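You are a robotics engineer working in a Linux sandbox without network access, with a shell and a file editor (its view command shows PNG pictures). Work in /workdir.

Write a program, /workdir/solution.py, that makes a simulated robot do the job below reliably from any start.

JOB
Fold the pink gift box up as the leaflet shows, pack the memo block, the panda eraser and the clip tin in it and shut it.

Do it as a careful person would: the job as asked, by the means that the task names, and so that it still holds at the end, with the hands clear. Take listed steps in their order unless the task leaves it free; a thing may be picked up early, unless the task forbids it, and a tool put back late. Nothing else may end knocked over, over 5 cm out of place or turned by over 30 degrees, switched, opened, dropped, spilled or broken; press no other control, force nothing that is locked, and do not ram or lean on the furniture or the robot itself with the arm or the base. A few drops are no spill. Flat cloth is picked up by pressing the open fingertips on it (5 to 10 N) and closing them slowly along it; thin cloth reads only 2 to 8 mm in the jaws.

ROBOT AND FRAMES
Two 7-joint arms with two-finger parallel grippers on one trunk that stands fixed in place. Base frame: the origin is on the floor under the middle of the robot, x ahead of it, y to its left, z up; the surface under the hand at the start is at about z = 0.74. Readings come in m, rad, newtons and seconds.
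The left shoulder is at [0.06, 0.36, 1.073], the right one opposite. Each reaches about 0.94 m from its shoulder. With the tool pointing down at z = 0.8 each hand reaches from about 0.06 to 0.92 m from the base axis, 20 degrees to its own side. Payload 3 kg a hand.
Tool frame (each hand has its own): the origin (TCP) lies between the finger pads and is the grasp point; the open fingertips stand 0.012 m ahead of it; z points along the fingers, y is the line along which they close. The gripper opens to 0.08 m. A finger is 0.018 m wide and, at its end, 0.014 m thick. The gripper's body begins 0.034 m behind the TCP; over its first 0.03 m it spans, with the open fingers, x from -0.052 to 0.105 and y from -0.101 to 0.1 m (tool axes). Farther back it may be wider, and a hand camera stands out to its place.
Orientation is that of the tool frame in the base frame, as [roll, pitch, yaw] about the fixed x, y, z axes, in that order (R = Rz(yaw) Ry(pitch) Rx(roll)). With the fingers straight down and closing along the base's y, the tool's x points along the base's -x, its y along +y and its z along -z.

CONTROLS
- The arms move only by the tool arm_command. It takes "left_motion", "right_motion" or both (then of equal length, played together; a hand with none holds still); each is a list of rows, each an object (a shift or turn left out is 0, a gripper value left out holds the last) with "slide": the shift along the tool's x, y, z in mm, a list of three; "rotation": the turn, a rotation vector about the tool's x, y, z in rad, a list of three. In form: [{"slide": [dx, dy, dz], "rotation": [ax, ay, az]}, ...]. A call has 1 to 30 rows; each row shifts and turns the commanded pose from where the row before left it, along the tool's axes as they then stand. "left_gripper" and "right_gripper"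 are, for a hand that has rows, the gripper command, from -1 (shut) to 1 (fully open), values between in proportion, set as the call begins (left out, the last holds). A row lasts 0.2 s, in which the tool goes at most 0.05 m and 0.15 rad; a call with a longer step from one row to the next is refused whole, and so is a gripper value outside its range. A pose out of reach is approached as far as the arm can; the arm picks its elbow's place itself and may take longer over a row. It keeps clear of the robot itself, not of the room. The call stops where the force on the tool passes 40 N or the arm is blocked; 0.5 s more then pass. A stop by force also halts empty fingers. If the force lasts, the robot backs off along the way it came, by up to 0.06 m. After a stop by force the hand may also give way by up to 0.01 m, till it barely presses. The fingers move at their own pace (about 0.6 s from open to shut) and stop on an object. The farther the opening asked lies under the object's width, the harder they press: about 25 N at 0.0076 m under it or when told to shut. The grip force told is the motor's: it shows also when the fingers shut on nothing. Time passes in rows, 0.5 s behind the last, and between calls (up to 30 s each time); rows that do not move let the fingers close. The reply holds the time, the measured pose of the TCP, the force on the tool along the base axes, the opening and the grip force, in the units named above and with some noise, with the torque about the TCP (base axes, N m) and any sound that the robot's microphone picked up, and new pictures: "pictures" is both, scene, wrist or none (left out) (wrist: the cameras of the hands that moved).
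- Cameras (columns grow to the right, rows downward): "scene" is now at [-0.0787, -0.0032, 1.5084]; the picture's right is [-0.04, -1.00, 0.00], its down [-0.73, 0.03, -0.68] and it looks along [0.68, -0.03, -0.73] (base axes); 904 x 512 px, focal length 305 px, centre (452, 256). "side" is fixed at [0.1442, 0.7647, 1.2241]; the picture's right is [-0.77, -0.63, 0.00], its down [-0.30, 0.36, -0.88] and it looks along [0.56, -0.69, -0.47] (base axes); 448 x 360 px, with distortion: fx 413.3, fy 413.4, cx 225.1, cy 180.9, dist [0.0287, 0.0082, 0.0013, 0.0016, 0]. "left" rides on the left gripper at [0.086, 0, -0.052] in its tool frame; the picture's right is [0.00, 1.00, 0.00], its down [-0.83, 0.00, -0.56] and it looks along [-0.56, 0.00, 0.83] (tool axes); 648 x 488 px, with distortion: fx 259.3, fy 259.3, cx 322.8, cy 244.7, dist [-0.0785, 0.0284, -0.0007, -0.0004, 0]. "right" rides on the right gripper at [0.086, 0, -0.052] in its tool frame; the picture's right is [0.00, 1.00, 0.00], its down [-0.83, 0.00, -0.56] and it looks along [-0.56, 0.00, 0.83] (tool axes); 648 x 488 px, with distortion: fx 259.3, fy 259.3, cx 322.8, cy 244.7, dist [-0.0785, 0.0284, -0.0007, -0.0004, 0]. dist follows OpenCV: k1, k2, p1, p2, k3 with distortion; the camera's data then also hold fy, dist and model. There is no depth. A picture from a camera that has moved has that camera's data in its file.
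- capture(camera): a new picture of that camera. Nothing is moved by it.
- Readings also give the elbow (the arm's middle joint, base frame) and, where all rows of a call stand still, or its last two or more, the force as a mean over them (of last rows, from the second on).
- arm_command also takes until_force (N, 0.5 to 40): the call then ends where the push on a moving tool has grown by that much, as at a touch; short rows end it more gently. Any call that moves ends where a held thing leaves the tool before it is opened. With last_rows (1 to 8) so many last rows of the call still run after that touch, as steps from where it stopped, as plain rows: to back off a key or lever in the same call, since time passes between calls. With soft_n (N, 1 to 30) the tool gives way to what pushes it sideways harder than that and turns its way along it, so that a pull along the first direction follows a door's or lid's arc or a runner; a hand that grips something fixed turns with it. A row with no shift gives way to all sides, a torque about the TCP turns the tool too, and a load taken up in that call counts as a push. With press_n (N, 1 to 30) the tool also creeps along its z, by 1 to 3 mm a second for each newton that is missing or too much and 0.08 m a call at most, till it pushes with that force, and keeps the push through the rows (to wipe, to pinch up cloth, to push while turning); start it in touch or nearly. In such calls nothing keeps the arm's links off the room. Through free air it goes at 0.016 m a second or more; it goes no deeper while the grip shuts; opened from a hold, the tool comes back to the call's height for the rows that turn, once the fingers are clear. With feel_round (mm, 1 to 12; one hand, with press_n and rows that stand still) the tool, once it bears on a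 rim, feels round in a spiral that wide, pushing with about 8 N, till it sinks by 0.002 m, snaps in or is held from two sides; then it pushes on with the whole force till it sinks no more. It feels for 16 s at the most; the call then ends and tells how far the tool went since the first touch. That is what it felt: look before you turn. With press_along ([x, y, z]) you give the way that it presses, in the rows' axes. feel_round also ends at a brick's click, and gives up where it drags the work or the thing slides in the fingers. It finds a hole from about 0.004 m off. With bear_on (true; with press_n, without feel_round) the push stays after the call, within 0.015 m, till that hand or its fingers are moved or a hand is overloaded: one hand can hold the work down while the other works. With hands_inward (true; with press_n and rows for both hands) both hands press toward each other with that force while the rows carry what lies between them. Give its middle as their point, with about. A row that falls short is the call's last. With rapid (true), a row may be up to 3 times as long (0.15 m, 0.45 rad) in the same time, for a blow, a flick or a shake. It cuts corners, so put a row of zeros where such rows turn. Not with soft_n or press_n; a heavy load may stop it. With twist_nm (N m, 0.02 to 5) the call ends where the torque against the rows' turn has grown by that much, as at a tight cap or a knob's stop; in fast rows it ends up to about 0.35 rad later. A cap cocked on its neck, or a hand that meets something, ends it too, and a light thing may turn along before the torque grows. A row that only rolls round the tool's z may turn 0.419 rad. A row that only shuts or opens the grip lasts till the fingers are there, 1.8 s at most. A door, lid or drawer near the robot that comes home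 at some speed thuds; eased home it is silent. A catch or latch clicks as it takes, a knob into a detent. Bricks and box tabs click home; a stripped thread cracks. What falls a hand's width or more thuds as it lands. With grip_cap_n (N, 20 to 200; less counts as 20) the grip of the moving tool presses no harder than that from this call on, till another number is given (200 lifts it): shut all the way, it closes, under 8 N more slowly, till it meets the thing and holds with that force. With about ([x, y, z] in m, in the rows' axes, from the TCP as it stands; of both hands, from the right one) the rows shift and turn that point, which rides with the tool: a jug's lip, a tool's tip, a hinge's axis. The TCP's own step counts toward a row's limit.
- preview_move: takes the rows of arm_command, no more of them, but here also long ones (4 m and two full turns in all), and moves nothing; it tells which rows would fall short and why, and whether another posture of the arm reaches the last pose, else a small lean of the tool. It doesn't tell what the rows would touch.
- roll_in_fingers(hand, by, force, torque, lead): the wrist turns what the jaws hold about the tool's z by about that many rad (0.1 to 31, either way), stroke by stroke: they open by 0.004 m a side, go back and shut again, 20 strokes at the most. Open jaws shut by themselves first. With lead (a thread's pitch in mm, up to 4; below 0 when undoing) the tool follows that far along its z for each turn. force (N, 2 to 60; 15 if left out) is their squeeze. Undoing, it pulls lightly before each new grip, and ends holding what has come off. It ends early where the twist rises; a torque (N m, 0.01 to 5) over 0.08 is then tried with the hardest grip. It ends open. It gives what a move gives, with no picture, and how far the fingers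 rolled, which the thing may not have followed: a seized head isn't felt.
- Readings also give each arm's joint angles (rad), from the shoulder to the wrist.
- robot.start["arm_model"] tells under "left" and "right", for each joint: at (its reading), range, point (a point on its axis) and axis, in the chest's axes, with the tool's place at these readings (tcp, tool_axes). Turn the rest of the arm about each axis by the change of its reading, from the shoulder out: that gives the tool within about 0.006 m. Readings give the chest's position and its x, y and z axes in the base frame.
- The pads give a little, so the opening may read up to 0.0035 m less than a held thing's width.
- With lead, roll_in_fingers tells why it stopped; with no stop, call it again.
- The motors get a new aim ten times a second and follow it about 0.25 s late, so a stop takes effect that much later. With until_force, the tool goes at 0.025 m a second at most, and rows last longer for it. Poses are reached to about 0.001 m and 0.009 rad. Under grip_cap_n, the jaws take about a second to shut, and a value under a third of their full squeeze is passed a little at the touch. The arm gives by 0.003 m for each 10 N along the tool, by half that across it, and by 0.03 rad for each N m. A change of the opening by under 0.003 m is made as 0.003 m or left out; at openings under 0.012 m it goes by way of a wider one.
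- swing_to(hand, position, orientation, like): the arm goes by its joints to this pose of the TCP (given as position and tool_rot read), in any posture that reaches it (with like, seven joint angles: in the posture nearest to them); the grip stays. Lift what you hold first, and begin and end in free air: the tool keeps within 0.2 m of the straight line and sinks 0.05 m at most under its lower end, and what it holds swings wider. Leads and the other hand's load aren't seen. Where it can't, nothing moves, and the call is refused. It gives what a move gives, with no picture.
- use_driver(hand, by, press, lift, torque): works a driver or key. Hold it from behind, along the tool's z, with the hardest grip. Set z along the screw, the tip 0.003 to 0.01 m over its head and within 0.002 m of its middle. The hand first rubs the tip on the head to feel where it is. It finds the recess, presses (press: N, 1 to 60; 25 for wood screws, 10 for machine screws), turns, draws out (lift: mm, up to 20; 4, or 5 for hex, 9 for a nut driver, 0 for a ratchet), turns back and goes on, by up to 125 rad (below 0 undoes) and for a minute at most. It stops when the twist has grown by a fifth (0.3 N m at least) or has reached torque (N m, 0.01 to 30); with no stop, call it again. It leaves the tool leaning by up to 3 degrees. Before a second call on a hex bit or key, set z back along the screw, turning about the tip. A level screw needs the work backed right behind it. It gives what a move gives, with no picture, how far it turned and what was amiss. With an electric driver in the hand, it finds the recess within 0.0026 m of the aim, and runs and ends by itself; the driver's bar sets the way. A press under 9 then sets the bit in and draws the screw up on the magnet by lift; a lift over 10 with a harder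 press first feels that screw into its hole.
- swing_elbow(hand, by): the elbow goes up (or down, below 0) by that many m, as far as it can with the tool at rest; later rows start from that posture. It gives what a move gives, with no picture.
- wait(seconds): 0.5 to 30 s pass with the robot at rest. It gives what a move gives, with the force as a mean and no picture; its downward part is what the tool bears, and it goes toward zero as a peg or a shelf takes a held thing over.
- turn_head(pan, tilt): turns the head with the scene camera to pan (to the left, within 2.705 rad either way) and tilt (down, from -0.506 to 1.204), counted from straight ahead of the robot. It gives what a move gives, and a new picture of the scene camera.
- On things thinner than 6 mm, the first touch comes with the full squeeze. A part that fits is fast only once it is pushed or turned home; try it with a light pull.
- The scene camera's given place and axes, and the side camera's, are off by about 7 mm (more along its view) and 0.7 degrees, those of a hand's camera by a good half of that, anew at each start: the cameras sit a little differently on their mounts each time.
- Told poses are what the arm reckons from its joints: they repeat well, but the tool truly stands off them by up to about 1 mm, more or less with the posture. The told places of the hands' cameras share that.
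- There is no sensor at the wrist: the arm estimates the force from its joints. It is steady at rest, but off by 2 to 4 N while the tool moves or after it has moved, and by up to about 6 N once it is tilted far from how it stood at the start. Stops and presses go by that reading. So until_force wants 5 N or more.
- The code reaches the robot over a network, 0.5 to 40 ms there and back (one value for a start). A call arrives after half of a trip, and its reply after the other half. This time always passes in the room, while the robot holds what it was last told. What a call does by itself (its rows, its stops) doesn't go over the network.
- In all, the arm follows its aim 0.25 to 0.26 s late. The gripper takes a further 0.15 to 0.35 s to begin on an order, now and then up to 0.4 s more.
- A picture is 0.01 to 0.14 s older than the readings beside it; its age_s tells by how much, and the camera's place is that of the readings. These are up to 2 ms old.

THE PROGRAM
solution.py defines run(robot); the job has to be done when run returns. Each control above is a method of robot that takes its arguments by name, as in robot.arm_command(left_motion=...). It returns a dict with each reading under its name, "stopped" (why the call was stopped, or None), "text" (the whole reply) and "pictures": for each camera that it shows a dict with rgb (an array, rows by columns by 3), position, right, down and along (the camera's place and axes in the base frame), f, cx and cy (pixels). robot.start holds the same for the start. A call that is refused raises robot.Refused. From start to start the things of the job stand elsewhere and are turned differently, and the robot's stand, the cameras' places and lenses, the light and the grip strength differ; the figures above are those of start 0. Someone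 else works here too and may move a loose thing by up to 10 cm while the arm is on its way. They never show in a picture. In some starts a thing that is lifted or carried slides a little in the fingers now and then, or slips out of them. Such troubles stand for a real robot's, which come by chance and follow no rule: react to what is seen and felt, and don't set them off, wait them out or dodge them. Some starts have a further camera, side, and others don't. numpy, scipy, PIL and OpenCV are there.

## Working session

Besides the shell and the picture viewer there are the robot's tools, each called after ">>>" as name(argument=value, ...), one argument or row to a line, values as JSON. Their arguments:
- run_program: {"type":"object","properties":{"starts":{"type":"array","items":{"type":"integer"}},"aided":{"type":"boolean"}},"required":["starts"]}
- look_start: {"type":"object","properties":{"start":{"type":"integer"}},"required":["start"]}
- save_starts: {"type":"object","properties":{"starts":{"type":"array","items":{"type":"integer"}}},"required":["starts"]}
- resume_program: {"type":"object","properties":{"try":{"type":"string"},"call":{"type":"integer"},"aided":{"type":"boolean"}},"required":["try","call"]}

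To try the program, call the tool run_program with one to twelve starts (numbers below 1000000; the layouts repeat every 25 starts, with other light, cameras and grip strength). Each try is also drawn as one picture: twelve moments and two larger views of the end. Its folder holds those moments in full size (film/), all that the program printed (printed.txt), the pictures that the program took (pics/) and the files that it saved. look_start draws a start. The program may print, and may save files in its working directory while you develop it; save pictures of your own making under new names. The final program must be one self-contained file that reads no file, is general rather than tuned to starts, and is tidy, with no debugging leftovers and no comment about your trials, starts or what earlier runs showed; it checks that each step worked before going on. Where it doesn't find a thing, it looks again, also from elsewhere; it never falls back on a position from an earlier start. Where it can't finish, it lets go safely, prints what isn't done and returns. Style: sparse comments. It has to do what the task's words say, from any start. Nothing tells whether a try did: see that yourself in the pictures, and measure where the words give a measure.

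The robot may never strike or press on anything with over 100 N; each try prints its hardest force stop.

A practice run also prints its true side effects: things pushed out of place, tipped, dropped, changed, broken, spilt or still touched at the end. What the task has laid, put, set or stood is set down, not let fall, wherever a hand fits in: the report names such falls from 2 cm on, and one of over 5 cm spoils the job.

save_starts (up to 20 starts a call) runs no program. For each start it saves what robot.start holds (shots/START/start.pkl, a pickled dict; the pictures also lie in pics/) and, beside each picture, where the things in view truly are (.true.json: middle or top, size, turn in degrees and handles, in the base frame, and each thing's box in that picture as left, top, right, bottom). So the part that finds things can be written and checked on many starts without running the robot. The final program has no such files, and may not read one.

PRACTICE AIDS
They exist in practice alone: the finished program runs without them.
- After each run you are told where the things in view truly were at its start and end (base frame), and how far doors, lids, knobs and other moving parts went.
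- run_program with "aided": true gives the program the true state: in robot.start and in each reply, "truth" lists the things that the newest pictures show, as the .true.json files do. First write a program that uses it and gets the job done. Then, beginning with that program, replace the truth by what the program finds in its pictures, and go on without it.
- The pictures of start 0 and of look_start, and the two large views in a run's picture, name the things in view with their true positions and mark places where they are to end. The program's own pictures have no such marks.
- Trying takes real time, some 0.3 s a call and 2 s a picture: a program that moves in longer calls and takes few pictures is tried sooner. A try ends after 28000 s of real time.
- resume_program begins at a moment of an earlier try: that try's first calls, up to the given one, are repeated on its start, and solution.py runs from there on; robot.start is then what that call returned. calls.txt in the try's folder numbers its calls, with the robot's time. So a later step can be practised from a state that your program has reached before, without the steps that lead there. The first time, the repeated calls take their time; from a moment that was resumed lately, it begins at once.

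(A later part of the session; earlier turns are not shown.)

```bash
cd /workdir; ls; cat dev/r.sh; wc -l dev/*.py; cat dev/p.py; cat dev/dbg.py
```

```text
__pycache__
build.sh
dev
dev_old
old
pics
runs
shots
solution.py
start0
#!/bin/sh
# r.sh [state from to]
cd /workdir
if [ -n "$1" ]; then sed -i "s#^RESUME=.*#RESUME=('$1',$2,$3)#" dev/p.py; else sed -i "s#^RESUME=.*#RESUME=None#" dev/p.py; fi
sh build.sh
   25 dev/base0.py
   65 dev/base1.py
  172 dev/core.py
   77 dev/dbg.py
   13 dev/ev.py
  220 dev/fold.py
  231 dev/job0.py
  181 dev/job1.py
   48 dev/kin.py
   20 dev/lib.py
   15 dev/m.py
   21 dev/maps.py
   10 dev/p.py
   44 dev/p_full.py
   10 dev/p_main.py
  140 dev/pack.py
  263 dev/see.py
   91 dev/shape.py
   17 dev/t1.py
   16 dev/t10.py
   11 dev/t11.py
   17 dev/t2.py
   12 dev/t3.py
   18 dev/t4.py
   13 dev/t5.py
   14 dev/t6.py
    3 dev/t7.py
   19 dev/t8.py
    7 dev/t9.py
    8 dev/v.py
 1801 total

STAGES=[('prepare',),('fold_sides',),('fold_ears',1),('fold_ears',-1),('raise_front',),('roll_front',),('fold_lid',),('fold_back',),*[('pack',n) for n in ITEMS],('shut',)]
RESUME=('047_start4/state482.pkl',11,12)
def run(robot):
    j=DJob(robot); todo=STAGES
    if RESUME: j.restore('/workdir/runs/'+RESUME[0]); todo=STAGES[RESUME[1]:RESUME[2]]
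    try:
        for s in todo: j.do(*s)
        say('all done t=%.0f'%j.spy.time)
    except (Failed,Stuck) as e: say('FAILED in',j.stage,e,'call',j.spy.n)

np.set_printoptions(precision=1,suppress=True,linewidth=200)
import pickle, time as _t
LOG=open('log.txt','w'); JNT=open('joints.txt','w')
def log(*a): print(*a,file=LOG,flush=True)
def say(*a): print(*a); log(*a)
def tname(n):
    n=n.replace('far ','right ').replace('near ','left ')
    return {'far':'right side','near':'left side','front':'front wall','back':'back wall','top':'wall top','inner':'inner wall','flap':'lid flap','right wing':'right lid wing','left wing':'left lid wing'}.get(n,n)
class Spy:
    def __init__(s,robot):
        s.r=robot; s.start=robot.start; s.Refused=robot.Refused; s.T={}; s.last={}; s.n=0; s.hard=0; s.seen=set(); s.job=None; s.upd(robot.start); s.time=0
    def upd(s,r):
        s.now={t['name'].replace('pink gift box ',''):t for t in r.get('truth') or []}
        s.T.update(s.now); s.time=r.get('time',s.__dict__.get('time',0))
    def changed(s,n,v):
        if abs(s.last.get(n,0)-v)<0.7: return False
        s.last[n]=v; return True
    def angles(s):
        return ' '.join(''.join(w[0] for w in n.split())+'=%.0f'%t['now'] for n,t in s.now.items() if 'now' in t and s.changed(n,t['now']))
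    def __getattr__(s,name):
        def call(**a):
            r=getattr(s.r,name)(**a); s.n+=1; s.upd(r)
            if 'left_joint angles' in r: print(s.n,*r['left_joint angles'],*r['right_joint angles'],file=JNT,flush=True)
            if name!='arm_command': log(s.n,name,a.get('camera',''),s.angles(),*re.findall('heard.*',r.get('text',''))); return r
            if 'passed its limit' in r['text']:
                s.hard+=1; say('HARD at call',s.n)
                if s.hard>6: raise SystemExit('hard stops')
            extra=' '.join(l for l in r['text'].split('\n') if not l.startswith(('time','chest','head pan','stops so')) and 'joints allow' not in l and 'still pressing' not in l and 'mean force' not in l and l.split(':')[0] not in s.start)
            if 'as much as was asked' in extra: extra='TOUCH'
            elif extra in s.seen: extra=extra[:25]
            s.seen.add(extra)
            F=s.job.box; b=s.now.get('pink gift box')
            for h in HANDS:
                if h+'_motion' in a:
                    q=1000*vec(*r[h+'_position']); Q=Rotation.from_euler('xyz',r[h+'_tool_rot']).as_matrix(); p,R=s.job.arms.aim[h]; e=F.axes.T@(q-p); ea=np.degrees(Rotation.from_matrix(R.T@Q).magnitude())
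                    log(s.n,h[0],F.into(q).round(1),'e%s'%e if abs(e).max()>1.5 else '','ea%.0f'%ea if ea>1.5 else '','F',(F.axes.T@vec(*r[h+'_force'])).round().astype(int),'w%.0f'%(1000*r[h+'_gripper_width'])+('/%.0fN'%r[h+'_gripper_force'] if r[h+'_gripper_force']>2 else ''),'|o%.0f'%np.linalg.norm(r[HANDS[h=='left']+'_force']),b and F.into(vec(*b['centre'])*1000).round().astype(int),b and '%.0f'%(b['yaw']-F.yaw),b and b['tilt'] or '',s.angles(),extra[:260])
            return r
        return call
    def true_frame(s):
        K={'pink gift box':(0,0),'right side':(91.5,0),'left side':(-91.5,0),'front wall':(0,-81.6),'back wall':(0,81.6)}
        g=lambda n:abs(s.now[n]['now'])<1 if n in s.now else False
        if g('back wall'): K['lid']=(0,130.6)
        if g('back wall') and g('lid'): K['lid flap']=(0,283.6)
        if g('front wall'): K['wall top']=(0,-130.5)
        P=[(K[n],(t.get('pivot') or t['centre'])[:2]) for n,t in s.now.items() if n in K]
        if len(P)<2: return None
        a=np.array([p[0] for p in P],float); b=1000*np.array([p[1] for p in P])
        a0,b0=a.mean(0),b.mean(0); za=(a-a0)@[1,1j]; zb=(b-b0)@[1,1j]; yaw=np.degrees(np.angle((zb*za.conj()).sum()))
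        return Frame(*(b0-rz(yaw)[:2,:2]@a0),740,yaw)
class DJob(Job):
    def __init__(s,robot):
        s.spy=Spy(robot); s.spy.job=s; super().__init__(s.spy); s.k=0
    def view(s,camera):
        v=super().view(camera); s.k+=1; t=s.spy.true_frame()
        pic={k:x for k,x in v.picture.items() if k!='rgb'}; pic['png']=cv2.imencode('.png',v.picture['rgb'])[1]
        pickle.dump(dict(camera=camera,pic=pic,mount=v.mount,box=(*s.box.origin,s.box.yaw),angles=s.angles,true=t and (*t.origin,t.yaw),truth=s.spy.now,call=s.spy.n,stage=getattr(s,'stage',''),mounts=s.mounts),open('v%03d.pkl'%s.k,'wb'))
        return v
    def fit(s,view,angles,loose):
        f=super().fit(view,angles,loose); loose=loose or [n for n in ('back','lid') if n in angles]; t=s.spy.true_frame()
        log('FIT v%d'%s.k,view.camera,'good' if f.good else 'BAD',f.matched,'%.2f'%f.share,'at',f.box.origin[:2],'%.1f'%f.box.yaw,'doubt',f.doubt[:3],t and 'err %s %.1f'%(t.into(f.box.origin)[:2],f.box.yaw-t.yaw),' '.join('%s=%.0f(%s)'%(n,f.angles[n],s.spy.now.get(tname(n),{}).get('now')) for n in loose))
        return f
    def sight(s,view,name,around,span):
        p=super().sight(view,name,around,span); t=s.spy.now.get(name)
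        log('ITEM v%d'%s.k,name,p and p.origin[:2],t and 'true %s z%.0f tilt %s'%(vec(*t['centre'][:2])*1000,t['centre'][2]*1000,t['tilt']),p and t and 'dyaw %.0f'%((p.yaw-t['yaw']+45)%90-45)); return p
    def calibrate(s):
        super().calibrate(); t=s.spy.true_frame()
        log('CAL',s.mounts['left'].round(2).tolist(),s.mounts['right'].round(2).tolist(),t and 'err %s %.1f'%(t.into(s.box.origin)[:2],s.box.yaw-t.yaw))
    def do(s,name,*a):
        s.stage=name; log('STAGE',name,a,'call',s.spy.n,'t=%.0f'%s.spy.time); getattr(s,name)(*a); log('DONE',name,'edge',s.edge,'goal',s.goal.origin[:2],'tray',s.tray_reach())
        pickle.dump(dict(box=(*s.box.origin,s.box.yaw),angles=s.angles,mounts=s.mounts,edge=s.edge,tray=s.tray and (*s.tray.origin,s.tray.yaw),goal=s.goal and (*s.goal.origin,s.goal.yaw),bearing=s.arms.bearing,items={k:(*p.origin,p.yaw) for k,p in s.items.items()}),open('state%03d.pkl'%s.spy.n,'wb'))
    def retreat(s):
        import sys
        say('RETREAT',repr(sys.exc_info()[1])[:90],'call',s.spy.n); super().retreat()
    def restore(s,path):
        d=pickle.load(open(path,'rb')); s.box=Frame(*d['box']); s.angles=d['angles']; s.mounts=d['mounts']; s.edge=d['edge']; s.tray=Frame(*d['tray']); s.goal=Frame(*d['goal'])
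        s.arms.bearing=set(d['bearing']); s.items={k:Frame(*p) for k,p in d['items'].items()}; s.spy.n=int(path[-7:-4])
```

```bash
cd /workdir; cat dev/core.py dev/shape.py
```

```text
import contextlib
import copy
import re
from collections import namedtuple

import numpy as np
import cv2
from scipy.ndimage import map_coordinates
from scipy.spatial.transform import Rotation

HANDS = ("left", "right")
UP = np.array([0.0, 0.0, 1.0])
TIP = 11.7                      # fingertips ahead of the TCP; all lengths are in mm
FINGER = (8.7, 13.5)            # a fingertip's half width and its thickness
CARD = 3.0


def vec(*parts):
    return np.array(parts, float)


def turn(axis, degrees):
    return Rotation.from_rotvec(np.radians(degrees) * np.asarray(axis, float)).as_matrix()


def rx(degrees):
    return turn((1, 0, 0), degrees)


def ry(degrees):
    return turn((0, 1, 0), degrees)


def rz(degrees):
    return turn((0, 0, 1), degrees)


def sind(degrees):
    return np.sin(np.radians(degrees))


def cosd(degrees):
    return np.cos(np.radians(degrees))


ALONG = np.diag([-1.0, 1.0, -1.0])      # fingers down, closing along y
ACROSS = {"left": rz(-90) @ ALONG, "right": rz(90) @ ALONG}     # closing along x, camera outward


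class Failed(Exception):
    """The job can't go on."""


class Stuck(Exception):
    """A move ran into something or fell short."""


class Frame:
    """A place on the table and a heading."""

    def __init__(self, x, y, z, yaw):
        self.origin, self.yaw, self.axes = vec(x, y, z), yaw, rz(yaw)

    def out(self, point):
        return self.origin + self.axes @ np.asarray(point, float)

    def into(self, point):
        return self.axes.T @ (np.asarray(point, float) - self.origin)

    def distance(self, other):
        """About how far a point of the box lies from its place in the other frame."""
        return np.linalg.norm(self.origin - other.origin) + 2 * abs(self.yaw - other.yaw)


WORLD = Frame(0, 0, 0, 0)


class Arms:
    """Moves the hands through poses given in a frame."""

    def __init__(self, robot):
        self.robot = robot
        self.reply = robot.start
        self.aim = {hand: self.pose(hand) for hand in HANDS}
        self.bearing, self.sounds = set(), []

    def pose(self, hand):
        rot = Rotation.from_euler("xyz", self.reply[hand + "_tool_rot"]).as_matrix()
        return 1000 * vec(*self.reply[hand + "_position"]), rot

    def force(self, hand):
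        return vec(*self.reply[hand + "_force"])

    def opening(self, hand):
        return 1000 * self.reply[hand + "_gripper_width"]

    def note(self, reply):
        self.reply = reply
        self.sounds += re.findall(r"heard: (.*)", reply["text"])
        return reply

    def call(self, hand, rows, opening=None, **options):
        if opening is not None:
            options[hand + "_gripper"] = float(np.clip(opening / 40 - 1, -1, 1))
        reply = self.note(self.robot.arm_command(**{hand + "_motion": rows}, **options))
        if re.search("passed its limit|was blocked|leant on", reply["text"]):
            self.settle(hand)
            raise Stuck(reply["stopped"] or "an arm met something")
        return reply

    def wait(self, seconds):
        self.note(self.robot.wait(seconds=seconds))

    def path(self, hand, frame, poses, step):
        """Cuts the way through the poses into pieces that fit in a row each."""
        start, rot = self.aim[hand]
        path = []
        for point, axes in poses:
            end, goal = frame.out(point), frame.axes @ axes
            twist = Rotation.from_matrix(rot.T @ goal).as_rotvec()
            count = int(np.ceil(max(1, np.linalg.norm(end - start) / step, np.linalg.norm(twist) / 0.12)))
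            path += [(start + (end - start) * s, rot @ Rotation.from_rotvec(twist * s).as_matrix())
                     for s in np.linspace(0, 1, count + 1)[1:]]
            start, rot = end, goal
        return path

    def rows(self, hand, path):
        rows = []
        for end, goal in path:
            start, rot = self.aim[hand]
            rows.append({"slide": (rot.T @ (end - start)).tolist(),
                         "rotation": Rotation.from_matrix(rot.T @ goal).as_rotvec().tolist()})
            self.aim[hand] = end, goal
        return rows

    def move(self, hand, frame, poses, step=35, carrying=False, slack=5, **options):
        """Returns False if a touch that was asked for, or the loss of a load, ended the move."""
        self.let_up(hand)
        path = self.path(hand, frame, poses, step)
        while path:
            reply = self.call(hand, self.rows(hand, path[:30]), **options)
            why, done = reply["stopped"] or "", 30
            short = [1000 * float(metres) for metres in re.findall(r"short by ([\d.]+) m", reply["text"])]
            touched = "as much as was asked" in reply["text"]
            if why or short or touched:
                self.settle(hand)
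            if "held thing" in why and not carrying:        # card that springs off the fingers
                done = min(int(re.search(r"in row (\d+)", reply["text"]).group(1)), len(path) - 1)
            elif why or touched:
                return False
            elif max(short, default=0) > slack:
                raise Stuck("a pose is out of reach")
            path = self.path(hand, WORLD, path[done:], 49)
        return True

    def settle(self, hand):
        self.aim[hand] = self.pose(hand)

    def grip(self, hand, opening):
        self.call(hand, [{}] * 4, opening)

    def bear_on(self, hand, newtons):
        self.bearing.add(hand)
        self.call(hand, [{}] * 8, press_n=newtons, bear_on=True, press_along=(self.aim[hand][1].T @ -UP).tolist())
        self.settle(hand)

    def let_up(self, hand):
        """Ends a lasting press. Its depth is part of the robot's aim, so the aim is taken anew."""
        if hand in self.bearing:
            self.bearing.discard(hand)
            self.call(hand, [{"slide": (self.aim[hand][1].T @ UP * 25).tolist()}, {}])
            self.settle(hand)


# The blank, in the box's frame: u away from the robot, v toward the lid, origin under the base's middle.
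SIDE, END, WALL = 91.5, 81.6, 49.0      # the base's half sizes and the walls' height
EAR, ROLL, FRONT = 78.2, 6.8, 102.0     # the ears' creases; the wall top; front wall to inner wall's edge
LID, FLAP, WING, LID_SIDE, TAB = 153.0, 40.4, 38.0, 87.0, 3.2
TABLE, TRAY, TRAY_FLOOR = 740.0, (270, 120), 744.0
U, V = vec(1, 0, 0), vec(0, 1, 0)
SIDES = {1: "far", -1: "near"}
ENDS = {1: "back", -1: "front"}


def both_halves(*half):
    return list(half) + [(-u, v) for u, v in reversed(half)]


def panels():
    """Each panel's parent, a point of its crease, the way out from the crease, and its outline."""
    rim, top = END + WALL, END + WALL + LID
    found = {
        "base": (None, None, None, both_halves((SIDE, -END), (SIDE, END))),
        "front": ("base", -END * V, -V, both_halves((SIDE, -rim), (SIDE, -END))),
        "top": ("front", -rim * V, -V, both_halves((87, -rim - ROLL), (87, -rim))),
        "inner": ("top", -(rim + ROLL) * V, -V, both_halves((87, -END - FRONT), (87, -rim - ROLL))),
        "back": ("base", END * V, V, both_halves((SIDE, END), (SIDE, rim))),
        "lid": ("back", rim * V, V, both_halves((LID_SIDE, rim), (LID_SIDE, top))),
        "flap": ("lid", top * V, V, both_halves((81.5, top), (69.5, top + FLAP))),
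    }
    for s, side in SIDES.items():
        found[side] = ("base", s * SIDE * U, s * U,
                       [(s * u, v) for u, v in ((SIDE, -EAR), (SIDE + WALL, -EAR), (SIDE + WALL, EAR), (SIDE, EAR))])
        found[side + " wing"] = ("lid", s * LID_SIDE * U, s * U, [(s * u, v) for u, v in (
            (87, 137), (100, 143), (112, 154.5), (122, 169.5), (127, 184), (127, 263), (87, 277.5))])
        for e, end in ENDS.items():
            found[f"{side} {end} ear"] = (side, e * EAR * V, e * V, [(s * u, e * v) for u, v in (
                (94, EAR), (139.5, EAR), (137, 124), (126, 136), (94, 136))])
    return found


PANELS = panels()
SLOTS = [[(s * 31.5, -75.5), (s * 69, -75.5), (s * 69, -71), (s * 31.5, -71)] for s in SIDES]


def folded(angles):
    """Each panel's rotation and shift in the box's frame."""
    places = {"base": (np.eye(3), np.zeros(3))}
    for name, (parent, point, out, _) in PANELS.items():
        if parent:
            pivot = point + UP * CARD / 2
            sine, cosine = sind(angles.get(name, 0)), cosd(angles.get(name, 0))
            rot = np.eye(3) + np.outer((cosine - 1) * out + sine * UP, out) + np.outer((cosine - 1) * UP - sine * out, UP)
            places[name] = places[parent][0] @ rot, places[parent][0] @ (pivot - rot @ pivot) + places[parent][1]
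    return places


def within(outline, points):
    corners = vec(*outline)
    ways, offsets = np.roll(corners, -1, 0) - corners, points[:, None, :2] - corners
    sides = ways[:, 0] * offsets[..., 1] - ways[:, 1] * offsets[..., 0]
    return (sides >= 0).all(1) | (sides <= 0).all(1)


def edge_points(spacing=5.0):
    """Points along the edges of the panels and slots: panel, place, way along, way out, and whether it is a cut."""
    found = []
    loops = [(name, panel[3], 1) for name, panel in PANELS.items()] + [("base", slot, -1) for slot in SLOTS]
    for name, outline, sense in loops:
        corners = np.c_[vec(*outline), np.zeros(len(outline))]
        for start, end in zip(corners, np.roll(corners, -1, 0)):
            length = np.linalg.norm(end - start)
            way = (end - start) / length
            out = np.cross(way, UP) * np.sign(np.cross(way, UP) @ (start - corners.mean(0))) * sense
            for s in np.arange(length % spacing / 2 + spacing / 2, length - 2, spacing):
                point = start + way * s
                if name == "inner" and out[1] < -0.9 and 33 < abs(point[0]) < 68:
                    point = point + TAB * out
                cut = sense < 0 or not any(within(panel[3], (point + 4 * out)[None]) for panel in PANELS.values())
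                found.append((name, point, way, out, cut))
    return map(np.array, zip(*found))


EDGE_NAMES, EDGE_POINTS, EDGE_WAYS, EDGE_OUTS, EDGE_CUTS = edge_points()


def placed(box, places, names, points):
    """Points of the flat blank, folded and put in the room."""
    out = np.empty_like(points)
    for name, (rot, shift) in places.items():
        own = names == name
        out[own] = points[own] @ rot.T + shift
    return box.origin + out @ box.axes.T
```

```bash
cd /workdir; cat dev/see.py
```

```text
def sample(image, pixels):
    flat = pixels.reshape(-1, 2)
    return map_coordinates(image, [flat[:, 1], flat[:, 0]], order=1, mode="nearest").reshape(pixels.shape[:-1])


PINK = np.float32([1, -1.7, 0.7])       # weights of the log colours; blind to warm or cool light


class View:
    """A picture with its camera. A mount is the camera's error: a shift (mm) and a turn (degrees) in its axes."""

    def __init__(self, camera, picture, mount):
        self.camera, self.picture, self.mount = camera, picture, mount
        rgb = cv2.GaussianBlur(picture["rgb"].astype(np.float32), (0, 0), 0.7) + 4
        self.size = vec(*rgb.shape[1::-1])
        if camera in HANDS:
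            self.size[1] = picture["cy"] + 0.32 * picture["f"]      # the fingers begin here
        pinkness = np.log(rgb) @ PINK
        cloth = (rgb[..., 1] >= np.percentile(rgb[..., 1], 60)) & (rgb.max(2) < 254)
        cloth &= pinkness <= np.percentile(pinkness[cloth], 30) + 0.12
        rgb /= np.median(rgb[cloth], axis=0)
        red, green, blue = np.moveaxis(rgb, 2, 0)
        self.warm, self.cool, self.light = np.log(red / green), np.log(blue / green), np.log(green)
        self.redness, self.pinkness = red - green, np.log(rgb) @ PINK - 0.17

    def moved(self, mounts):
        other = copy.copy(self)
        other.mount = mounts.get(self.camera, self.mount)
        return other

    def pose(self, mount=None):
        mount = self.mount if mount is None else mount
        axes = np.array([self.picture[key] for key in ("right", "down", "along")], float).T
        return 1000 * vec(*self.picture["position"]) + axes @ mount[:3], axes @ turn(mount[3:], 1)

    def project(self, points, mount=None):
        position, axes = self.pose(mount)
        local = (points - position) @ axes
        x, y = np.clip(local[..., :2] / np.maximum(local[..., 2:], 1e-6), -3, 3).T
        k1, k2, p1, p2, k3 = self.picture.get("dist", np.zeros(5))
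        r2 = x * x + y * y
        radial = 1 + r2 * (k1 + r2 * (k2 + r2 * k3))
        x, y = (x * radial + 2 * p1 * x * y + p2 * (r2 + 2 * x * x), y * radial + p1 * (r2 + 2 * y * y) + 2 * p2 * x * y)
        f = self.picture["f"]
        return np.array([f * x + self.picture["cx"] - 0.5, self.picture.get("fy", f) * y + self.picture["cy"] - 0.5]).T

    def inside(self, pixels, margin=0):
        return ((pixels >= margin) & (pixels <= self.size - 1 - margin)).all(-1)

    def plan(self, image, xs, ys, z):
        """The image laid out on a level plane (rows along x), and where the camera sees that plane."""
        grid = np.stack([*np.meshgrid(xs, ys, indexing="ij"), np.full((len(xs), len(ys)), z)], -1)
        pixels = self.project(grid).astype(np.float32)
        flat = cv2.remap(image.astype(np.float32), pixels[..., 0], pixels[..., 1], cv2.INTER_LINEAR)
        return flat, self.inside(pixels)

    def shadow(self, points, z):
        """Where the camera's rays through the points meet a level plane."""
        position = self.pose()[0]
        return position + (points - position) * (z - position[2]) / (points[:, 2:] - position[2])

    def outline(self, box, angles, reach, among=True):
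        """Pairs the model's edges that show with the nearest step from pink to not pink."""
        places = folded(angles)
        eyes = {name: rot.T @ (box.into(self.pose()[0]) - shift) for name, (rot, shift) in places.items()}
        eye = np.array([eyes[name] for name in EDGE_NAMES])
        points = EDGE_POINTS + CARD * UP * (eye[:, 2:] > 0)
        ray = (eye - points) / np.linalg.norm(eye - points, axis=1, keepdims=True)

        def seen(points):
            return self.project(placed(box, places, EDGE_NAMES, points))

        def met(points, beyond):
            """Whether the ray through each point meets another panel, up to so many times the point's distance."""
            spots, meets = placed(Frame(0, 0, 0, 0), places, EDGE_NAMES, points), np.zeros(len(points), bool)
            for name, (rot, shift) in places.items():
                way = (spots - shift) @ rot - eyes[name]
                part = (CARD / 2 - eyes[name][2]) / (way[:, 2] + 1e-9)
                meets |= (part > 0) & (part < beyond) & (EDGE_NAMES != name) & within(
                    PANELS[name][3], eyes[name] + way * part[:, None])
            return meets

        pixels = seen(points)
        normal = (seen(points + EDGE_WAYS) - pixels) @ vec((0, 1), (-1, 0))
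        normal /= np.linalg.norm(normal, axis=1, keepdims=True) + 1e-9
        normal *= np.sign(np.sum(normal * (pixels - seen(points - 5 * EDGE_OUTS)), 1, keepdims=True))
        wide = np.sum(normal * (pixels - seen(points - 25 * EDGE_OUTS)), 1) > 4
        free = ~met(points + 2.5 * EDGE_OUTS, 9) & ~met(points + 7 * EDGE_OUTS, 9) & (EDGE_CUTS | (EDGE_NAMES != "base"))
        cut = EDGE_CUTS & (np.sum(ray * EDGE_OUTS, 1) > 0.55)
        keep = np.flatnonzero(among & (free | cut) & wide & ~met(points - 3 * EDGE_OUTS, 0.99) & self.inside(pixels, 6))
        steps = np.arange(-reach - 3, reach + 3.1, 0.5)
        lines = pixels[keep, None] + normal[keep, None] * steps[:, None]
        redness, pink = sample(self.redness, lines), sample(self.pinkness, lines)
        fall = redness[:, 4:-8] - redness[:, 8:-4]
        fall = fall * (pink[:, :-12] > 0) * (np.minimum(pink[:, 12:], pink[:, 9:-3]) < 0.03)
        best = np.argmax(fall * (1 - 0.4 * np.abs(steps[6:-6]) / reach), 1)
        near = np.abs(np.arange(fall.shape[1]) - best[:, None]) <= 3
        weight = np.maximum(fall - 0.5 * fall[np.arange(len(best)), best][:, None], 0) * near
        offset = (weight * steps[6:-6]).sum(1) / (weight.sum(1) + 1e-9)
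        found = fall.max(1, initial=0) > 0.035
        use = keep[found]
        return EDGE_NAMES[use], points[use], normal[use], pixels[use] + normal[use] * offset[found, None], len(keep)


class Fit:
    """The box's place, and the angles and mounts left free, that lay its outline on the pictures."""

    def __init__(self, views, box, angles, loose=None, calibrate=(), reaches=(14, 8, 4, 3)):
        loose = loose or {}
        mounts = {view.camera: view.mount for view in views if view.camera in calibrate}
        start = np.r_[box.origin[:2], box.yaw, [angles.get(name, 0) for name in loose], *mounts.values()]
        spread = np.r_[60, 60, 20, list(loose.values()), [4, 4, 4, 0.4, 0.4, 0.4] * len(mounts)]

        def unpack(x):
            own = x[3 + len(loose):].reshape(-1, 6)
            return Frame(x[0], x[1], TABLE, x[2]), {**angles, **dict(zip(loose, x[3:]))}, dict(zip(mounts, own))

        def misses(x):
            frame, bends, own = unpack(x)
            places = folded(bends)
            return np.concatenate([
                np.sum(normal * (view.project(placed(frame, places, names, points), own.get(view.camera)) - goal), 1)
                for view, (names, points, normal, goal, _) in zip(views, pairs)])

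        x = start.copy()
        for reach in reaches:
            self.box, self.angles, self.mounts = unpack(x)
            pairs = [view.moved(self.mounts).outline(self.box, self.angles, reach) for view in views]
            miss = misses(x)
            slopes = np.array([(misses(x + 0.05 * e) - miss) / 0.05 for e in np.eye(len(x))]).T
            change = np.zeros(len(x))
            for scale in (reach / 2, reach / 3, reach / 4, reach / 5):
                weight = 1 / (1 + ((miss + slopes @ change) / scale) ** 2) ** 2
                stiffness = slopes.T * weight @ slopes + np.diag(spread ** -2.0)
                change = np.linalg.solve(stiffness, (start - x) / spread ** 2 - slopes.T * weight @ miss)
            x += change
        self.box, self.angles, self.mounts = unpack(x)
        self.pairs, self.miss = pairs, misses(x)
        self.doubt = np.sqrt(np.diag(np.linalg.inv(stiffness)))
        self.matched = np.sum(np.abs(self.miss) < 1.5)
        self.share = self.matched / max(1, sum(pair[4] for pair in pairs))
        self.good = self.matched >= 30 and self.share >= 0.45 and self.doubt[:2].max() < 1.8


def family(name):
    return [name] + [kin for child, panel in PANELS.items() if panel[0] == name for kin in family(child)]


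def measure(view, box, angles, ranges):
    """Fits the box to a view, trying each of the named panels over its whole range."""
    def support(name, angle):
        trial = {**angles, name: angle}
        names, points, normal, goal, count = view.outline(box, trial, 2, np.isin(EDGE_NAMES, family(name)))
        return len(names) - 0.4 * count - 0.03 * abs(angle - angles.get(name, 0))

    loose = {name: 5 for name, panel in PANELS.items() if name in angles or name in ranges or panel[0] in angles}
    fit = Fit([view], box, angles, loose)
    box, angles = fit.box, dict(fit.angles)
    for name, (low, high) in ranges.items():
        angles[name] = max([angles[name], *range(low, high + 1, 3)], key=lambda angle: support(name, angle))
    return Fit([view], box, angles, loose, reaches=(6, 4, 3))


def match(views, evidence, shape, around, span, cell, yaws, z, ring=20):
    """Slides and turns a shape over a level plane. Returns how well it covers the evidence (at most 1), and where.

    evidence(view) is an image from -1 to 1; shape(yaw) gives convex outlines about the origin."""
    half = int((max(np.abs(part).max() for part in shape(0)) * 1.45 + ring) / cell)
    xs, ys = (middle + cell * np.arange(-half - span // cell, half + span // cell + 1) for middle in around[:2])
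    plan = np.zeros((len(xs), len(ys)), np.float32)
    for view in reversed(views):
        flat, seen = view.plan(evidence(view), xs, ys, z)
        plan[seen] = flat[seen]
    disc = cv2.getStructuringElement(cv2.MORPH_ELLIPSE, (2 * int(ring / cell) + 1,) * 2)
    best = (-1, None)
    for yaw in yaws:
        mask = np.zeros((2 * half + 1,) * 2, np.uint8)
        for part in shape(yaw):
            cv2.fillConvexPoly(mask, cv2.convexHull(np.round(8 * (part[:, 1::-1] / cell + half)).astype(np.int32)), 1, shift=3)
        border = cv2.dilate(mask, disc) - mask
        pattern = (mask / mask.sum() - border / border.sum()) / 2
        _, score, _, (j, i) = cv2.minMaxLoc(cv2.matchTemplate(plan, pattern.astype(np.float32), cv2.TM_CCORR))
        if score > best[0]:
            best = score, Frame(xs[i + half], ys[j + half], TABLE, yaw)
    return best


def soft(image, width=0.08):
    return np.clip(image / width, -1, 1)


def block(length, width, height=0):
    return np.array([(x * length / 2, y * width / 2, z * height / 2) for x in (-1, 1) for y in (-1, 1) for z in (-1, 1)])


def search_box(views, near, angles, span, swing):
    def shape(yaw):
        parts = [(np.c_[vec(*PANELS[name][3]), np.full(len(PANELS[name][3]), CARD)] @ rot.T + shift) @ rz(yaw).T
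                 for name, (rot, shift) in folded(angles).items()]
        return [views[0].shadow(near.origin + part, TABLE + CARD) - near.origin for part in parts]

    return match(views, lambda view: soft(view.pinkness), shape, near.origin, span, 5,
                 near.yaw + np.arange(-swing, swing + 1, 3), TABLE + CARD)


def search_tray(views, around, span):
    return match(views, lambda view: soft(np.minimum(view.cool - view.warm - 0.2, -view.light - 0.2)),
                 lambda yaw: [block(*TRAY) @ rz(yaw).T], around, span, 4, range(-90, 90, 3), TABLE + 9)


def search_edge(view, box):
    """The x of the table's front edge, where the bright cloth ends, or None."""
    xs, ys = np.arange(250, box.origin[0] + 20, 2.0), box.origin[1] + np.arange(-450, 400, 4.0)
    (light, seen), pinkness = view.plan(view.light, xs, ys, TABLE), view.plan(view.pinkness, xs, ys, TABLE)[0]
    bare = seen & (pinkness < 0)
    votes = (bare[6:] & bare[:-6] & (light[6:] > -0.4) & (light[6:] - light[:-6] > 0.15)).sum(1)
    if votes.max(initial=0) < 20:
        return None
    last = np.flatnonzero(votes >= 0.7 * votes.max())[-1]
    return xs[last + 1]


def yellow(view):
    return np.minimum(-view.cool - 0.28, 0.25 - np.abs(view.warm))


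def teal(view):
    return -view.warm - np.abs(view.cool) - 0.17


def white(view):
    """White that is brighter than its surroundings, as a thing on the cloth is within its own shadow."""
    around = cv2.GaussianBlur(view.light, (0, 0), 3000 / (view.pose()[0][2] - TABLE))
    return np.minimum(np.minimum(view.light - around - 0.02, view.light + 0.9), 0.24 - np.hypot(view.warm, view.cool))


# The corners of what shows in its colour, the turn that leaves it the same, the score that counts as found,
# and its place and turn in the box.
Item = namedtuple("Item", "corners period colour enough place")
DISC = np.array([(24.5 * cosd(a), 24.5 * sind(a), z) for a in range(0, 360, 15) for z in (-9, 9)])
ITEMS = {
    "memo block": Item(block(50, 50, 18), 90, yellow, 0.6, (36, 16, 0)),
    "clip tin": Item(DISC, 1, teal, 0.5, (-36, 16, 0)),
    "panda eraser": Item(block(50, 28) + 8 * UP, 180, white, 0.6, (0, -35, 90)),
}


def search_item(view, item, around, span, floor):
    """How well the item's best place fits, and that place."""
    gaps = 9 if view.pose()[0][2] < TABLE + 200 else 5
    image = cv2.morphologyEx(soft(item.colour(view)), cv2.MORPH_CLOSE, np.ones((gaps, gaps), np.uint8))
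    z, found = floor + 9, Frame(around[0], around[1], TABLE, 0)

    def shape(yaw):
        middle = vec(*found.origin[:2], z)
        return [view.shadow(middle + item.corners @ rz(yaw).T, z) - middle]

    for reach, cell, step in ((span, 2.5, 10), (10, 1, 5), (4, 0.5, 1)):
        yaws = np.arange(0, item.period, step) if step > 1 else found.yaw + np.arange(-4, 5)
        score, found = match([view], lambda _: image, shape, found.origin, reach, cell, yaws, z, ring=7)
    return score, found
```

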